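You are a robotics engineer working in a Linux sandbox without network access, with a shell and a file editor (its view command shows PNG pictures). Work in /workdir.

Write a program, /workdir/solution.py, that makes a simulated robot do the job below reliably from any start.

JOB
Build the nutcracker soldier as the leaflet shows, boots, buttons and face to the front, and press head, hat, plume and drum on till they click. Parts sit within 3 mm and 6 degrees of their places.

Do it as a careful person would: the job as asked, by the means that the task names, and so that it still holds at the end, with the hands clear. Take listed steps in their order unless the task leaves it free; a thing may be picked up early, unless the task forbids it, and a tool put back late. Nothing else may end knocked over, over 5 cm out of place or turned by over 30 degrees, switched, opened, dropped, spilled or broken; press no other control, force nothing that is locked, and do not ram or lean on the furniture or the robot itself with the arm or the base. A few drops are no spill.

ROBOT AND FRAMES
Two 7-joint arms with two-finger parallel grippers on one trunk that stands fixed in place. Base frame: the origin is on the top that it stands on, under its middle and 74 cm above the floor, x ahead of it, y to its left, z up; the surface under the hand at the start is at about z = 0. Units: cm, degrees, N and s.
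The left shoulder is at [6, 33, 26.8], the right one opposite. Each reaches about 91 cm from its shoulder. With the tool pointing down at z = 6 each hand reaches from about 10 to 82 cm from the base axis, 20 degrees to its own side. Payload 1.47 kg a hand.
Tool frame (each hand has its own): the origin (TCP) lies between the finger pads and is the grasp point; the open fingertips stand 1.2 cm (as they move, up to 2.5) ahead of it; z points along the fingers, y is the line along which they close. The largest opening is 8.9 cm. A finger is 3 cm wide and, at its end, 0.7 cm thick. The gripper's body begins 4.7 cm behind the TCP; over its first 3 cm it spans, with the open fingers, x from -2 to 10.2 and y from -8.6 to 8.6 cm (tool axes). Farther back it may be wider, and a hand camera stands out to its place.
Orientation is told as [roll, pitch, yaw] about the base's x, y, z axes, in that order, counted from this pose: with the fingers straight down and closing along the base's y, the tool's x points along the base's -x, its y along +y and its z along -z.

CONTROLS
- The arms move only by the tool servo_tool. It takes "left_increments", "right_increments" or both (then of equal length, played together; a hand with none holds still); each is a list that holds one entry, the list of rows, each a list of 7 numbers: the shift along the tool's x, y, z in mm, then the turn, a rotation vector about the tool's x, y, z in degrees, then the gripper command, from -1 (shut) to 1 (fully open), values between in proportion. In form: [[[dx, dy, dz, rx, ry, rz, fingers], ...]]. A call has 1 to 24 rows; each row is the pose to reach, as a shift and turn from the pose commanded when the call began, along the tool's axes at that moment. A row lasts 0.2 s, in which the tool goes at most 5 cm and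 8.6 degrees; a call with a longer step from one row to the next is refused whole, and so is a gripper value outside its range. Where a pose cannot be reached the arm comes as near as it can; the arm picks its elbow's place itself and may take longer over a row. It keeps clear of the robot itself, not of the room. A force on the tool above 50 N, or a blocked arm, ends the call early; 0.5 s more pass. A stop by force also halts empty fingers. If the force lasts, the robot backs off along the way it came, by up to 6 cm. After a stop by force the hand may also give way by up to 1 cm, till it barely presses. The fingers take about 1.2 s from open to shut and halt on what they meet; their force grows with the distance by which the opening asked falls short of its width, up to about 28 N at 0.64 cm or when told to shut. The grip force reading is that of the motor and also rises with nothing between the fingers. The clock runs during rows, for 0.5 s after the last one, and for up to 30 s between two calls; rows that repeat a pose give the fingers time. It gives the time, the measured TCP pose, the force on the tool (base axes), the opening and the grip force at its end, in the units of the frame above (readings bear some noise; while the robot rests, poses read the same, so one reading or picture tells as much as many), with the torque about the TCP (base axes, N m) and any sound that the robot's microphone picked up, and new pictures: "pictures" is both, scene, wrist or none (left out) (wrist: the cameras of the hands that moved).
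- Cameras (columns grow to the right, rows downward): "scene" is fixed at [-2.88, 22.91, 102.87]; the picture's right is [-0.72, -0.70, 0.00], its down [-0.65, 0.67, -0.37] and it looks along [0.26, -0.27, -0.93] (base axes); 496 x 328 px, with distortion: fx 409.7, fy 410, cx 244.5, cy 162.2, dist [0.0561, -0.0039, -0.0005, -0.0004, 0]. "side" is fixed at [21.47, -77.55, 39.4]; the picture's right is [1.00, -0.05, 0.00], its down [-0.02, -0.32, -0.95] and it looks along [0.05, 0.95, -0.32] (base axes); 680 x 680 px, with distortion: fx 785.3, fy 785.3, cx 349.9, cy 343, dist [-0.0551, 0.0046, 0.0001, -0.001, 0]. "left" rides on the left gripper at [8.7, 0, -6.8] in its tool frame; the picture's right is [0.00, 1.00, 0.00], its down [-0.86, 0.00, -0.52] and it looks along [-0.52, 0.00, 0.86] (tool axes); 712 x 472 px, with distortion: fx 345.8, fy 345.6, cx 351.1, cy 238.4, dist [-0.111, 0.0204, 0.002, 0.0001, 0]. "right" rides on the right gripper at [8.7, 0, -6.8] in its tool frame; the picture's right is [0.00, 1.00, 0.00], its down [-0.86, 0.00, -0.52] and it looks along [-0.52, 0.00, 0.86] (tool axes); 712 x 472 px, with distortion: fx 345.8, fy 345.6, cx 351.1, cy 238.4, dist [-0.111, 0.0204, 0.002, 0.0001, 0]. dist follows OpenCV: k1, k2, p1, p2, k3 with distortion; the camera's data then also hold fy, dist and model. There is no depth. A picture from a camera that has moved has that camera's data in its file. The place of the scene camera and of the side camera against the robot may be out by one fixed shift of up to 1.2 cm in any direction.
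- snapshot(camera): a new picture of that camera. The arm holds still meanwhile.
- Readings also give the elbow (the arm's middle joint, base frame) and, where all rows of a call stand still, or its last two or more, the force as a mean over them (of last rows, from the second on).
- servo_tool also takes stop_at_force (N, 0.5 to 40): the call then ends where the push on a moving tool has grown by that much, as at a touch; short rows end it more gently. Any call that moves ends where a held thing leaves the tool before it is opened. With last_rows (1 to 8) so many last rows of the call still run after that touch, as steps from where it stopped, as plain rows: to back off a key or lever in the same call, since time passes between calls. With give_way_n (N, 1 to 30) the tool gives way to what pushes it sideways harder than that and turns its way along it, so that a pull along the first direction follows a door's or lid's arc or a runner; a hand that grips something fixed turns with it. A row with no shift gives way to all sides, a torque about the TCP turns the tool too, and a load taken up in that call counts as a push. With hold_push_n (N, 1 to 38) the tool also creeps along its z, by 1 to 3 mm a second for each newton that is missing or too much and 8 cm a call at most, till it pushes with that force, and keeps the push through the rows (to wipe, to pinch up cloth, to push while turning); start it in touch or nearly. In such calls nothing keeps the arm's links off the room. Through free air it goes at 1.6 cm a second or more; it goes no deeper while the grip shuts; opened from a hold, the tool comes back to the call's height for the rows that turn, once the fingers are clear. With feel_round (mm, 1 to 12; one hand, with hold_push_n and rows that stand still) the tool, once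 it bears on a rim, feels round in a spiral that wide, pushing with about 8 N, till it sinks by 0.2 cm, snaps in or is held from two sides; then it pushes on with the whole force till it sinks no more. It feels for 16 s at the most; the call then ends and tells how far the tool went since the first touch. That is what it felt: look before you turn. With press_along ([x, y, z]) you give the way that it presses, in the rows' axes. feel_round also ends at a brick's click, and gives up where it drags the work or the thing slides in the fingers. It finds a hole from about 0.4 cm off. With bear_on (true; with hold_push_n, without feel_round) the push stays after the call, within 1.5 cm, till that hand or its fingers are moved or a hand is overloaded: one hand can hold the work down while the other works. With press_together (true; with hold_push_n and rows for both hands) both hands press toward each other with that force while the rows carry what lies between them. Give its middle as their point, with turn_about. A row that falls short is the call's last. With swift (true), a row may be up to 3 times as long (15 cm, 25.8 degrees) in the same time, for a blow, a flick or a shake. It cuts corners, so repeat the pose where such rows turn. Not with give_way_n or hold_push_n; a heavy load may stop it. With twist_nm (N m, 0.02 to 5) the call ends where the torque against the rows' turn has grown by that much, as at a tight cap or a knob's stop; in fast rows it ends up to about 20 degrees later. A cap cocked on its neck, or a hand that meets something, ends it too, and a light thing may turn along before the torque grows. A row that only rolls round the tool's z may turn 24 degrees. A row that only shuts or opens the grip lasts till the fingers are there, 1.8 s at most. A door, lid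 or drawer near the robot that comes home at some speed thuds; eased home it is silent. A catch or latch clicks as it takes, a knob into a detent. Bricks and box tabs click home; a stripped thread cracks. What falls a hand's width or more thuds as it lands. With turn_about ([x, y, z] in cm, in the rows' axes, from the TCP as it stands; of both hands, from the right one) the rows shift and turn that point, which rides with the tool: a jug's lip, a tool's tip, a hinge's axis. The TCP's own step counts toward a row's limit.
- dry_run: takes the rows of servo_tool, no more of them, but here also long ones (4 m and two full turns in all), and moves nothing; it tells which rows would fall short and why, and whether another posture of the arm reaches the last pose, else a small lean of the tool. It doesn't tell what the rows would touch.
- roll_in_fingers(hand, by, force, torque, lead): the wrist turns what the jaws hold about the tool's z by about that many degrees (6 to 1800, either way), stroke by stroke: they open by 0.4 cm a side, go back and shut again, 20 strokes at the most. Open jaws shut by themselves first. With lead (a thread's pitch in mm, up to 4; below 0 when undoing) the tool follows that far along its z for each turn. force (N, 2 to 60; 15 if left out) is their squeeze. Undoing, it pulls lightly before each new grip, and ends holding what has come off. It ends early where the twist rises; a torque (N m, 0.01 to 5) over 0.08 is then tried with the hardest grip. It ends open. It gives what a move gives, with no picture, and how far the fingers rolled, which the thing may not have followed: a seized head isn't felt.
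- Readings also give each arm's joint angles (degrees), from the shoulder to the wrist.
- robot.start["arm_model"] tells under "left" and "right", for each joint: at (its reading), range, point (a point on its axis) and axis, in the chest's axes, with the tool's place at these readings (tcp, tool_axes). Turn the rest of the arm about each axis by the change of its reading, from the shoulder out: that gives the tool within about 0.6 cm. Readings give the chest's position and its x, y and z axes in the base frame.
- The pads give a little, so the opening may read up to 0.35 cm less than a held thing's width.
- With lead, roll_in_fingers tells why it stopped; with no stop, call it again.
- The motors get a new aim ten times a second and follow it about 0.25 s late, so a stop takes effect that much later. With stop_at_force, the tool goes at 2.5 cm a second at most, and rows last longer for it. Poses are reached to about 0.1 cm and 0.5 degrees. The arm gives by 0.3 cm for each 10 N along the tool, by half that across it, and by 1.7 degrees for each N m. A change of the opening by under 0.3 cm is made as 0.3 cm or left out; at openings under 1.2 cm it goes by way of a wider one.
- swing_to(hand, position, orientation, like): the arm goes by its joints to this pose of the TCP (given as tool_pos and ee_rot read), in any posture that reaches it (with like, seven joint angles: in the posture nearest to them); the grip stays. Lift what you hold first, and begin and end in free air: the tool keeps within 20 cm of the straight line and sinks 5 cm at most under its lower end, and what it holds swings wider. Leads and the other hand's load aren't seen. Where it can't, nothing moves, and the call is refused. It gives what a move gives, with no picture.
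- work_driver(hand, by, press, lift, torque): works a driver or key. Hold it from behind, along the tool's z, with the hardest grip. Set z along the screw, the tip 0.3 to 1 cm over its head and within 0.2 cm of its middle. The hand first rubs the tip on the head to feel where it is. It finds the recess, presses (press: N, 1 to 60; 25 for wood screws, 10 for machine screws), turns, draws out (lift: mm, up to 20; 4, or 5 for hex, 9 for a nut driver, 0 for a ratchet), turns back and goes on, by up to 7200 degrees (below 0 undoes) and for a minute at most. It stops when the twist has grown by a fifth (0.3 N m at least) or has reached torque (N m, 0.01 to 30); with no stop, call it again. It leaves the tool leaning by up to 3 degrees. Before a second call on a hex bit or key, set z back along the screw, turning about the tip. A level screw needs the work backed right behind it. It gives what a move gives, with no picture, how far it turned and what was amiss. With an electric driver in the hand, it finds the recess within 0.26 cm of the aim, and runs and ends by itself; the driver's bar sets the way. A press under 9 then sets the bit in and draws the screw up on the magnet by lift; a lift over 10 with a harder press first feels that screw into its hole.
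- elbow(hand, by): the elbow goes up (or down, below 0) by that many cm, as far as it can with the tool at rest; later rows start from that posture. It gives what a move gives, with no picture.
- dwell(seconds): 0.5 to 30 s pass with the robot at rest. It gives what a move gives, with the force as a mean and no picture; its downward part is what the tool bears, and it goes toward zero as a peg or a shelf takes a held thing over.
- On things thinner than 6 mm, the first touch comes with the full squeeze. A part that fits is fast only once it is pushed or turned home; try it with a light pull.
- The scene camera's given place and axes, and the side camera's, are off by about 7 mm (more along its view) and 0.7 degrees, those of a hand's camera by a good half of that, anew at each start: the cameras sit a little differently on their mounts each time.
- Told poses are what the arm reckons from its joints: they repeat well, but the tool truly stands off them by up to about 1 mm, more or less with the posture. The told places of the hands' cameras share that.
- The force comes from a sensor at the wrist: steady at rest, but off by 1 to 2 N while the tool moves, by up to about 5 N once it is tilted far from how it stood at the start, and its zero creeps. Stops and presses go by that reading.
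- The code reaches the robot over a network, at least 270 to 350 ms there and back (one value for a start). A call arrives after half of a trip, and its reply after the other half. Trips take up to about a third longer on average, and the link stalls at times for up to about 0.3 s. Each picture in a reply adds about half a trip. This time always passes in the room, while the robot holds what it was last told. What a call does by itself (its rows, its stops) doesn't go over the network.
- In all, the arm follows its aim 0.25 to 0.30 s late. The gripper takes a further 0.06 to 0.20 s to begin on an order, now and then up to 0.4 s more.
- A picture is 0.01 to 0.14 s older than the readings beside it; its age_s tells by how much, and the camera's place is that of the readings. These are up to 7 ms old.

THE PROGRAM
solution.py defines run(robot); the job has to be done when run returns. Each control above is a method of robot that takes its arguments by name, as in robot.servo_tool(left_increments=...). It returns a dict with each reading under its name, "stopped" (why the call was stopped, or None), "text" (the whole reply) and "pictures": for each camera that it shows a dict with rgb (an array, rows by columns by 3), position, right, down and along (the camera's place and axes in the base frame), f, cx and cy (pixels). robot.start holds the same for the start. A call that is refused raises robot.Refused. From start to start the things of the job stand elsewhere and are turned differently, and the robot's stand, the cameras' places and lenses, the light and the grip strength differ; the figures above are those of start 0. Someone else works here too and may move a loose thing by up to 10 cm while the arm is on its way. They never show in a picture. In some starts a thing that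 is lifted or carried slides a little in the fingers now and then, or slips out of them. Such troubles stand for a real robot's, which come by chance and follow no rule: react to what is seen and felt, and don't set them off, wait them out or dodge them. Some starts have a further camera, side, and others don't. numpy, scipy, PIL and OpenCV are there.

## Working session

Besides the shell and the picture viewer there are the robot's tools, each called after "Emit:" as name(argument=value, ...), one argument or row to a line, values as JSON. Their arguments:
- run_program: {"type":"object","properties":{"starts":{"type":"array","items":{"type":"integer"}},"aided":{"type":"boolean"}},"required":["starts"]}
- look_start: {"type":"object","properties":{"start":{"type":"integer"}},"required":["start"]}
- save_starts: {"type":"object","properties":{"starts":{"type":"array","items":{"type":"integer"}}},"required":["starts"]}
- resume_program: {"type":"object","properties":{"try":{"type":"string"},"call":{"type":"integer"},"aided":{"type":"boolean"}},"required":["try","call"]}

Start 0 reads:
clock: 0.0
left_tool_pos: [41.0, 21.53, 32.54]
left_ee_rot: [0.0, 0.0, 0.0]
left_wrist_force: [0.0, 0.0, 0.0]
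left_moment: [0.0, 0.0, 0.0]
left_opening: 8.88
left_gripper_force: 0.2
left_joint angles: [70.8, -30.5, -40.5, 121.5, -19.4, 83.1, -143.1]
left_elbow: [5.4, 44.9, 54.11]
right_tool_pos: [43.09, -16.85, 28.93]
right_ee_rot: [0.0, 0.0, -0.1]
right_wrist_force: [0.0, 0.0, 0.0]
right_moment: [0.0, 0.0, 0.0]
right_opening: 8.88
right_gripper_force: 0.2
right_joint angles: [66.1, -18.5, -37.2, 121.5, -11.5, 73.7, -146.3]
right_elbow: [6.7, -39.18, 55.9]
chest position: [-0.01, -0.01, 26.81]
chest axes: [[1.0, 0.0, 0.0], [0.0, 1.0, 0.0], [0.0, 0.0, 1.0]]
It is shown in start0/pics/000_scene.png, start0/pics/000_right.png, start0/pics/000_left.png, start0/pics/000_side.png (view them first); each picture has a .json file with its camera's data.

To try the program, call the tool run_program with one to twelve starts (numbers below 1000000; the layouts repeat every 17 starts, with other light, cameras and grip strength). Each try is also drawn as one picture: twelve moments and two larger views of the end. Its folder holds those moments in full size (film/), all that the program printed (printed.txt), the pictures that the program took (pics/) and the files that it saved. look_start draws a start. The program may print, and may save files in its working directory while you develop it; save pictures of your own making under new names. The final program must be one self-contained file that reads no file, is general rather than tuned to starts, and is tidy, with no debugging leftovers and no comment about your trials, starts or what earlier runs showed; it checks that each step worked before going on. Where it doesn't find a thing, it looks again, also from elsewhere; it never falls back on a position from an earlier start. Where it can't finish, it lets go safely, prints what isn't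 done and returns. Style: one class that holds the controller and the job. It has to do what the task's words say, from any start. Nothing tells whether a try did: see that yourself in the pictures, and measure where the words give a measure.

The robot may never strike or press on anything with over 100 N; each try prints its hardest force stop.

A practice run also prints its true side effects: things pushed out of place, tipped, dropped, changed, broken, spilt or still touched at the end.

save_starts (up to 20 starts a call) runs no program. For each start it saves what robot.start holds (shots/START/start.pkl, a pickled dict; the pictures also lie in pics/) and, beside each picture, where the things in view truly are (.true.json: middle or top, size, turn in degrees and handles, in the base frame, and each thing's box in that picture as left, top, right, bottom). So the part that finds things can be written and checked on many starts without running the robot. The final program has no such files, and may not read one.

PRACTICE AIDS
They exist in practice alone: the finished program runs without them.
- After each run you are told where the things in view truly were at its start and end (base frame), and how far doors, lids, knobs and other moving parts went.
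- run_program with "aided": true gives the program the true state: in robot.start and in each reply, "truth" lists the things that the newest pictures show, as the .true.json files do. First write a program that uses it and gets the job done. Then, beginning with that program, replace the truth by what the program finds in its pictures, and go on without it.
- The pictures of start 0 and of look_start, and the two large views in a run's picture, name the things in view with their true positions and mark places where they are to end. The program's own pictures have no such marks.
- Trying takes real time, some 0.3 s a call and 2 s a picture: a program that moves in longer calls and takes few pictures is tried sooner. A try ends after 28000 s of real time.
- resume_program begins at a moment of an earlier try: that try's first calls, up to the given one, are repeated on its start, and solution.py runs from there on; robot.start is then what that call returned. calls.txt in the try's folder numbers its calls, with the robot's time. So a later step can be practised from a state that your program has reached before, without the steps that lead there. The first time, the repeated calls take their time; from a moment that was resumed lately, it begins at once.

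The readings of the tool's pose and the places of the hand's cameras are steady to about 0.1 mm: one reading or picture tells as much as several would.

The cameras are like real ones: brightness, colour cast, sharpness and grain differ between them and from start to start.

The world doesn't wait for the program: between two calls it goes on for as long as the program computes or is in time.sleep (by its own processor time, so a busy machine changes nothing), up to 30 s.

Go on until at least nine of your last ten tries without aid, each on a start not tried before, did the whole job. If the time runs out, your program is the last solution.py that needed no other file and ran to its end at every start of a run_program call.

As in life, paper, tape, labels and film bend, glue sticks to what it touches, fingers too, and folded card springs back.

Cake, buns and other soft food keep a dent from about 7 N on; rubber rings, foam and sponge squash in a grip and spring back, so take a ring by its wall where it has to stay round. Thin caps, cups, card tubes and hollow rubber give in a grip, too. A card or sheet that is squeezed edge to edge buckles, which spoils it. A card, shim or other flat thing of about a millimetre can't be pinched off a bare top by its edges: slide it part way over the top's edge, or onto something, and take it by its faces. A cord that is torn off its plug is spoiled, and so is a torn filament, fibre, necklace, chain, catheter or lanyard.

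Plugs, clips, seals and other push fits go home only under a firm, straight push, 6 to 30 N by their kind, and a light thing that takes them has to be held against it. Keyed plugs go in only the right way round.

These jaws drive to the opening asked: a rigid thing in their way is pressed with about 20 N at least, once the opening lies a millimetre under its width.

```bash
cd /workdir; ls -laR . | head -50; nproc; free -g; python3 -c "import cv2, numpy, scipy; print(cv2.__version__, numpy.__version__, scipy.__version__)"; python3 --version; pip list 2>/dev/null
```

```text
.:
total 16
drwxr-xr-x  4 agent agent 4096 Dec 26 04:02 .
drwxr-xr-x 22 root  root  4096 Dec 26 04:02 ..
drwxr-xr-x  2 agent agent 4096 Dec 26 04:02 pics
drwxr-xr-x  3 agent agent 4096 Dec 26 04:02 start0

./pics:
total 8
drwxr-xr-x 2 agent agent 4096 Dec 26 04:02 .
drwxr-xr-x 4 agent agent 4096 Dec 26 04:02 ..

./start0:
total 12
drwxr-xr-x 3 agent agent 4096 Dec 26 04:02 .
drwxr-xr-x 4 agent agent 4096 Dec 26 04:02 ..
drwxr-xr-x 2 agent agent 4096 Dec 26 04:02 pics

./start0/pics:
total 1784
drwxr-xr-x 2 agent agent   4096 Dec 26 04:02 .
drwxr-xr-x 3 agent agent   4096 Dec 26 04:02 ..
-rw-r--r-- 1 agent agent    266 Jan  1  1970 000_left.json
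-rw-r--r-- 1 agent agent 498172 Jan  1  1970 000_left.png
-rw-r--r-- 1 agent agent    271 Jan  1  1970 000_right.json
-rw-r--r-- 1 agent agent 348662 Jan  1  1970 000_right.png
-rw-r--r-- 1 agent agent    275 Jan  1  1970 000_scene.json
-rw-r--r-- 1 agent agent 253669 Jan  1  1970 000_scene.png
-rw-r--r-- 1 agent agent    273 Jan  1  1970 000_side.json
-rw-r--r-- 1 agent agent 695987 Jan  1  1970 000_side.png
2
               total        used        free      shared  buff/cache   available
Mem:               3           0           3           0           0           3
Swap:              0           0           0
4.12.0 2.3.5 1.16.1
Python 3.13.15
```

View /workdir/start0/pics/000_scene.png

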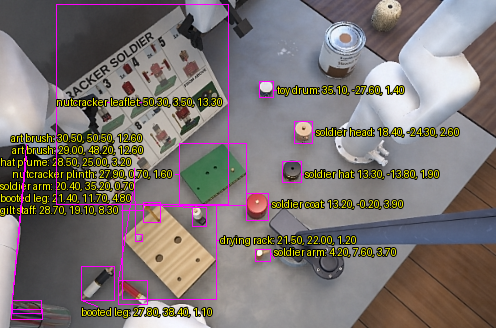

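View /workdir/start0/pics/000_right.png

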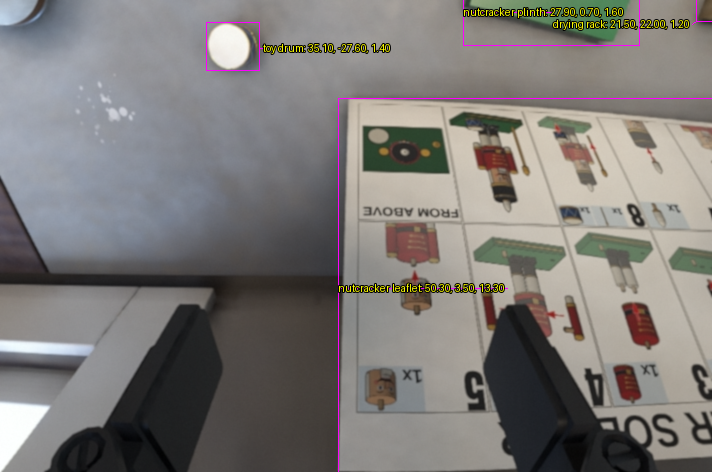

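View /workdir/start0/pics/000_left.png

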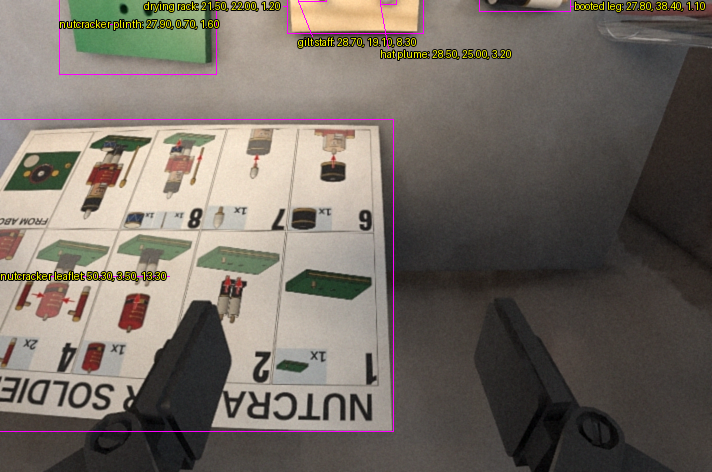

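View /workdir/start0/pics/000_side.png

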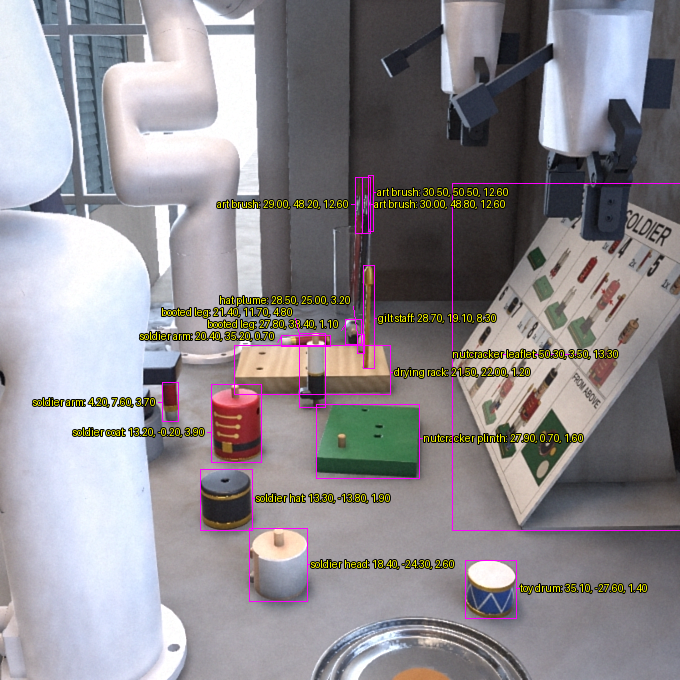

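Emit:
save_starts(
  starts=[0,1,2,3,4,5,6,7,8,9,10,11,12,13,14,15,16],
)

```text
shots/0: start.pkl, pics/000_scene.true.json, pics/000_right.true.json, pics/000_left.true.json, pics/000_side.true.json
shots/1: start.pkl, pics/000_scene.true.json, pics/000_right.true.json, pics/000_left.true.json, pics/000_side.true.json
shots/2: start.pkl, pics/000_scene.true.json, pics/000_right.true.json, pics/000_left.true.json, pics/000_side.true.json
shots/3: start.pkl, pics/000_scene.true.json, pics/000_right.true.json, pics/000_left.true.json, pics/000_side.true.json
shots/4: start.pkl, pics/000_scene.true.json, pics/000_right.true.json, pics/000_left.true.json, pics/000_side.true.json
shots/5: start.pkl, pics/000_scene.true.json, pics/000_right.true.json, pics/000_left.true.json, pics/000_side.true.json
shots/6: start.pkl, pics/000_scene.true.json, pics/000_right.true.json, pics/000_left.true.json, pics/000_side.true.json
shots/7: start.pkl, pics/000_scene.true.json, pics/000_right.true.json, pics/000_left.true.json, pics/000_side.true.json
shots/8: start.pkl, pics/000_scene.true.json, pics/000_right.true.json, pics/000_left.true.json, pics/000_side.true.json
shots/9: start.pkl, pics/000_scene.true.json, pics/000_right.true.json, pics/000_left.true.json, pics/000_side.true.json
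shots/10: start.pkl, pics/000_scene.true.json, pics/000_right.true.json, pics/000_left.true.json, pics/000_side.true.json
shots/11: start.pkl, pics/000_scene.true.json, pics/000_right.true.json, pics/000_left.true.json, pics/000_side.true.json
shots/12: start.pkl, pics/000_scene.true.json, pics/000_right.true.json, pics/000_left.true.json, pics/000_side.true.json
shots/13: start.pkl, pics/000_scene.true.json, pics/000_right.true.json, pics/000_left.true.json, pics/000_side.true.json
shots/14: start.pkl, pics/000_scene.true.json, pics/000_right.true.json, pics/000_left.true.json, pics/000_side.true.json
shots/15: start.pkl, pics/000_scene.true.json, pics/000_right.true.json, pics/000_left.true.json, pics/000_side.true.json
shots/16: start.pkl, pics/000_scene.true.json, pics/000_right.true.json, pics/000_left.true.json, pics/000_side.true.json
```

```bash
cd /workdir; cat start0/pics/*.json; ls shots shots/0 shots/0/pics; pip list 2>/dev/null; python3 -m pip list 2>/dev/null | head -50; which gcc g++ cc
```

```text
{"position": [32.24, 21.48, 39.4], "right": [0.001, 1.0, -0.0007], "down": [0.856, -0.0005, 0.5169], "along": [0.5169, -0.0012, -0.856], "f": 345.8, "cx": 351.1, "cy": 238.4, "fy": 345.6, "dist": [-0.111, 0.0204, 0.002, 0.0001, 0], "model": "radial", "age_s": 0.051}{"position": [34.52, -16.89, 35.76], "right": [0.0026, 1.0, -0.0008], "down": [0.8559, -0.0018, 0.5172], "along": [0.5172, -0.0021, -0.8559], "f": 345.8, "cx": 351.1, "cy": 238.4, "fy": 345.6, "dist": [-0.111, 0.0204, 0.002, 0.0001, 0], "model": "radial", "age_s": 0.027}{"position": [-2.88, 22.91, 102.87], "right": [-0.7174, -0.6966, 0.0], "down": [-0.6467, 0.666, -0.3718], "along": [0.259, -0.2667, -0.9283], "f": 409.7, "cx": 244.5, "cy": 162.2, "fy": 410.0, "dist": [0.0561, -0.0039, -0.0005, -0.0004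, 0], "model": "radial", "age_s": 0.033}{"position": [21.47, -77.55, 39.4], "right": [0.9986, -0.0523, 0.0], "down": [-0.0168, -0.3213, -0.9468], "along": [0.0495, 0.9455, -0.3218], "f": 785.3, "cx": 349.9, "cy": 343.0, "fy": 785.3, "dist": [-0.0551, 0.0046, 0.0001, -0.001, 0], "model": "radial", "age_s": 0.028}shots:
0
1
10
11
12
13
14
15
16
2
3
4
5
6
7
8
9

shots/0:
pics
start.pkl

shots/0/pics:
000_left.json
000_left.png
000_left.true.json
000_right.json
000_right.png
000_right.true.json
000_scene.json
000_scene.png
000_scene.true.json
000_side.json
000_side.png
000_side.true.jsonwhich: no gcc in (/usr/local/sbin:/usr/local/bin:/usr/sbin:/usr/bin:/sbin:/bin)
which: no g++ in (/usr/local/sbin:/usr/local/bin:/usr/sbin:/usr/bin:/sbin:/bin)
which: no cc in (/usr/local/sbin:/usr/local/bin:/usr/sbin:/usr/bin:/sbin:/bin)
```

```bash
cd /workdir; python3 -c "
import pickle
for s in range(17):
    d=pickle.load(open(f'shots/{s}/start.pkl','rb'))
    print(s,d['left_tool_pos'],d['right_tool_pos'],d['left_ee_rot'],d['chest position'] if 'chest position' in d else '')
    for c,p in d['pictures'].items(): print('   ',c,p['rgb'].shape,p['position'],p['along'],p['f'])
"
```

```text
0 [41.0, 21.53, 32.54] [43.09, -16.85, 28.93] [0.0, 0.0, 0.0] [-0.01, -0.01, 26.81]
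    scene (328, 496, 3) [ -2.88  22.91 102.87] [ 0.259  -0.2667 -0.9283] 409.7
    right (472, 712, 3) [ 34.52 -16.89  35.76] [ 0.5172 -0.0021 -0.8559] 345.8
    left (472, 712, 3) [32.24 21.48 39.4 ] [ 0.5169 -0.0012 -0.856 ] 345.8
    side (680, 680, 3) [ 21.47 -77.55  39.4 ] [ 0.0495  0.9455 -0.3218] 785.3
1 [42.52, 18.26, 27.23] [42.23, -18.94, 28.71] [0.0, 0.0, 0.0] [-0.01, -0.01, 26.82]
    scene (328, 496, 3) [-9.18 13.34 94.13] [ 0.3666 -0.044  -0.9293] 358.5
    right (472, 712, 3) [ 33.64 -18.98  35.51] [ 0.517  -0.0016 -0.856 ] 345.8
    left (472, 712, 3) [33.79 18.27 34.08] [ 0.5171 -0.0016 -0.856 ] 345.8
    side (680, 680, 3) [ 53.9  -64.16  34.24] [-0.342   0.8919 -0.2959] 857.5
2 [37.2, 34.35, 32.75] [38.72, -5.89, 32.21] [0.0, 0.1, 0.0] [0.01, -0.01, 26.8]
    scene (328, 496, 3) [  4.77  24.88 100.37] [ 0.2573 -0.1401 -0.9561] 437.6
    right (472, 712, 3) [30.12 -5.82 39.03] [ 5.178e-01  7.000e-04 -8.555e-01] 345.8
    left (472, 712, 3) [28.53 34.26 39.61] [ 0.5169  0.0011 -0.8561] 345.8
    side (680, 680, 3) [ 62.26 -54.89  53.77] [-0.4395  0.7391 -0.5104] 698.7
3 [39.97, 47.51, 37.39] [46.26, -0.55, 33.24] [0.0, 0.0, 0.0] [-0.02, 0.03, 26.8]
    scene (328, 496, 3) [ 11.12  12.3  104.76] [ 0.2313  0.0184 -0.9727] 437.6
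    right (472, 712, 3) [37.69 -0.6  40.07] [ 0.518   0.0009 -0.8553] 345.8
    left (472, 712, 3) [31.21 47.52 44.26] [ 0.5187  0.0014 -0.8549] 345.8
    side (680, 680, 3) [ 36.25 -65.64  49.69] [-0.0468  0.9012 -0.4309] 743.1
4 [37.02, 12.73, 30.39] [36.71, -13.59, 35.24] [0.0, 0.0, 0.0] [0.02, -0.02, 26.8]
    scene (328, 496, 3) [-16.19 -19.57 130.02] [ 0.3229  0.1774 -0.9297] 437.6
    right (472, 712, 3) [ 28.01 -13.54  42.09] [ 5.151e-01  4.000e-04 -8.571e-01] 345.8
    left (472, 712, 3) [28.45 12.75 37.24] [ 0.5158  0.0014 -0.8567] 345.8
    side (680, 680, 3) [ 30.33 -78.51  36.69] [-0.0831  0.9435 -0.3209] 796.5
5 [34.1, 19.16, 35.57] [38.05, -9.15, 31.28] [0.0, 0.0, -0.1] [-0.01, -0.01, 26.81]
    scene (328, 496, 3) [ -4.8  -16.46  98.39] [ 0.3561  0.1776 -0.9174] 371.5
    right (472, 712, 3) [29.45 -9.06 38.11] [ 5.171e-01 -6.000e-04 -8.559e-01] 345.8
    left (472, 712, 3) [25.45 19.12 42.41] [ 0.5179 -0.002  -0.8554] 345.8
    side (680, 680, 3) [ 13.49 -83.64  47.64] [ 0.184   0.8917 -0.4135] 863.6
6 [46.6, 35.4, 29.32] [38.56, -7.06, 32.6] [0.0, 0.0, 0.0] [-0.01, -0.01, 26.8]
    scene (328, 496, 3) [ -7.32   1.09 106.51] [ 0.2838  0.0444 -0.9579] 346.8
    right (472, 712, 3) [29.98 -6.99 39.4 ] [ 5.177e-01 -5.000e-04 -8.556e-01] 345.8
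    left (472, 712, 3) [37.9  35.33 36.19] [ 5.178e-01 -2.000e-04 -8.555e-01] 345.8
    side (680, 680, 3) [ 50.19 -78.46  36.52] [-0.3427  0.9036 -0.2572] 870.2
7 [36.14, 15.02, 36.5] [36.99, -13.04, 33.25] [0.0, 0.0, 0.0] [-0.01, -0.01, 26.81]
    scene (328, 496, 3) [-11.71  -7.57 126.46] [ 0.3129  0.1007 -0.9444] 437.6
    right (472, 712, 3) [ 28.34 -13.13  40.07] [ 5.173e-01  3.000e-04 -8.559e-01] 345.8
    left (472, 712, 3) [27.42 15.1  43.38] [ 5.166e-01  8.000e-04 -8.563e-01] 345.8
    side (680, 680, 3) [ 45.83 -71.06  49.22] [-0.2442  0.8746 -0.4189] 783.8
8 [42.74, 17.77, 26.52] [37.75, -10.33, 35.03] [0.0, 0.1, 0.1] [-0.0, -0.01, 26.78]
    scene (328, 496, 3) [ 8.39 26.92 94.99] [ 0.1783 -0.2749 -0.9448] 356.0
    right (472, 712, 3) [ 29.21 -10.29  41.78] [ 5.167e-01 -1.000e-04 -8.562e-01] 345.8
    left (472, 712, 3) [34.   17.7  33.38] [ 5.153e-01 -2.000e-04 -8.570e-01] 345.8
    side (680, 680, 3) [ 52.3  -65.75  49.26] [-0.332   0.8241 -0.4589] 720.6
9 [37.78, 26.8, 30.85] [45.2, -9.65, 26.91] [-0.1, 0.0, 0.1] [-0.01, 0.0, 26.79]
    scene (328, 496, 3) [11.11 12.06 99.51] [ 0.239  0.012 -0.971] 437.6
    right (472, 712, 3) [36.62 -9.72 33.74] [ 5.175e-01  4.000e-04 -8.557e-01] 345.8
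    left (472, 712, 3) [29.06 26.8  37.71] [ 5.17e-01 -1.00e-04 -8.56e-01] 345.8
    side (680, 680, 3) [-1.04 83.38 45.7 ] [ 0.4987 -0.7886 -0.3597] 870.2
10 [24.58, 68.51, 35.72] [46.22, 0.78, 35.59] [0.0, -0.1, 0.1] [-0.02, -0.01, 26.79]
    scene (328, 496, 3) [ -2.73  11.19 107.94] [ 0.305   0.0277 -0.9519] 437.6
    right (472, 712, 3) [37.55  0.87 42.42] [ 0.5159  0.     -0.8567] 345.8
    left (472, 712, 3) [15.95 68.42 42.57] [ 0.5171  0.0015 -0.8559] 345.8
    side (680, 680, 3) [ 44.82 -60.85  52.72] [-0.3152  0.7954 -0.5177] 766.6
11 [23.16, 69.23, 37.33] [39.07, 1.23, 36.92] [0.0, -0.1, 0.0] [-0.01, 0.0, 26.8]
    scene (328, 496, 3) [  2.68  13.62 109.32] [ 0.2086  0.0136 -0.9779] 437.6
    right (472, 712, 3) [30.4   1.29 43.73] [ 5.159e-01 -2.000e-04 -8.566e-01] 345.8
    left (472, 712, 3) [14.52 69.19 44.2 ] [ 5.187e-01  1.000e-04 -8.550e-01] 345.8
    side (680, 680, 3) [  9.47 -63.41  47.59] [ 0.3384  0.8408 -0.4225] 729.1
12 [29.1, 65.75, 31.56] [37.9, -9.82, 36.62] [0.0, 0.0, 0.0] [0.01, 0.0, 26.79]
    scene (328, 496, 3) [  9.91  16.98 108.07] [ 0.2571 -0.0707 -0.9638] 437.6
    right (472, 712, 3) [29.28 -9.89 43.43] [ 5.172e-01  4.000e-04 -8.559e-01] 345.8
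    left (472, 712, 3) [20.37 65.78 38.41] [ 5.171e-01 -3.000e-04 -8.560e-01] 345.8
    side (680, 680, 3) [ 29.92 -66.96  43.15] [ 0.041   0.913  -0.4058] 772.6
13 [44.15, 48.13, 26.93] [46.27, -0.72, 34.95] [0.0, 0.0, 0.0] [-0.0, 0.02, 26.8]
    scene (328, 496, 3) [ -2.5   -3.74 103.06] [ 0.3069  0.1063 -0.9458] 324.0
    right (472, 712, 3) [37.72 -0.75 41.75] [ 5.177e-01 -5.000e-04 -8.555e-01] 345.8
    left (472, 712, 3) [35.39 48.12 33.78] [ 5.171e-01  5.000e-04 -8.560e-01] 345.8
    side (680, 680, 3) [ 37.3  -72.58  35.33] [-0.1788  0.9487 -0.2609] 815.0
14 [44.21, 46.41, 26.81] [46.06, -4.49, 27.09] [0.0, 0.0, 0.0] [0.01, 0.0, 26.78]
    scene (328, 496, 3) [  9.55   6.25 103.57] [ 0.2737  0.0385 -0.961 ] 437.6
    right (472, 712, 3) [37.33 -4.4  33.92] [ 5.175e-01  6.000e-04 -8.557e-01] 345.8
    left (472, 712, 3) [35.66 46.43 33.69] [ 5.185e-01  6.000e-04 -8.551e-01] 345.8
    side (680, 680, 3) [ 61.69 -66.27  37.44] [-0.3396  0.8942 -0.2918] 860.9
15 [33.99, 31.43, 34.4] [46.25, -1.59, 30.39] [0.0, 0.0, 0.0] [-0.01, -0.02, 26.8]
    scene (328, 496, 3) [20.82 -0.38 99.92] [ 0.055   0.2396 -0.9693] 313.1
    right (472, 712, 3) [37.7  -1.6  37.22] [ 0.5186 -0.0011 -0.855 ] 345.8
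    left (472, 712, 3) [25.26 31.36 41.27] [ 5.196e-01 -7.000e-04 -8.545e-01] 345.8
    side (680, 680, 3) [-18.29  79.4   42.29] [ 0.5938 -0.7068 -0.3844] 709.8
16 [40.38, 22.63, 31.41] [37.91, -9.9, 31.29] [0.0, 0.0, 0.1] [0.02, -0.01, 26.8]
    scene (328, 496, 3) [-4.11  2.84 98.7 ] [ 0.2859  0.0414 -0.9574] 400.4
    right (472, 712, 3) [29.35 -9.81 38.11] [ 5.17e-01 -7.00e-04 -8.56e-01] 345.8
    left (472, 712, 3) [31.69 22.52 38.27] [ 0.5154  0.0015 -0.8569] 345.8
    side (680, 680, 3) [ 43.82 -70.5   38.28] [-0.308   0.8997 -0.3093] 802.3
```

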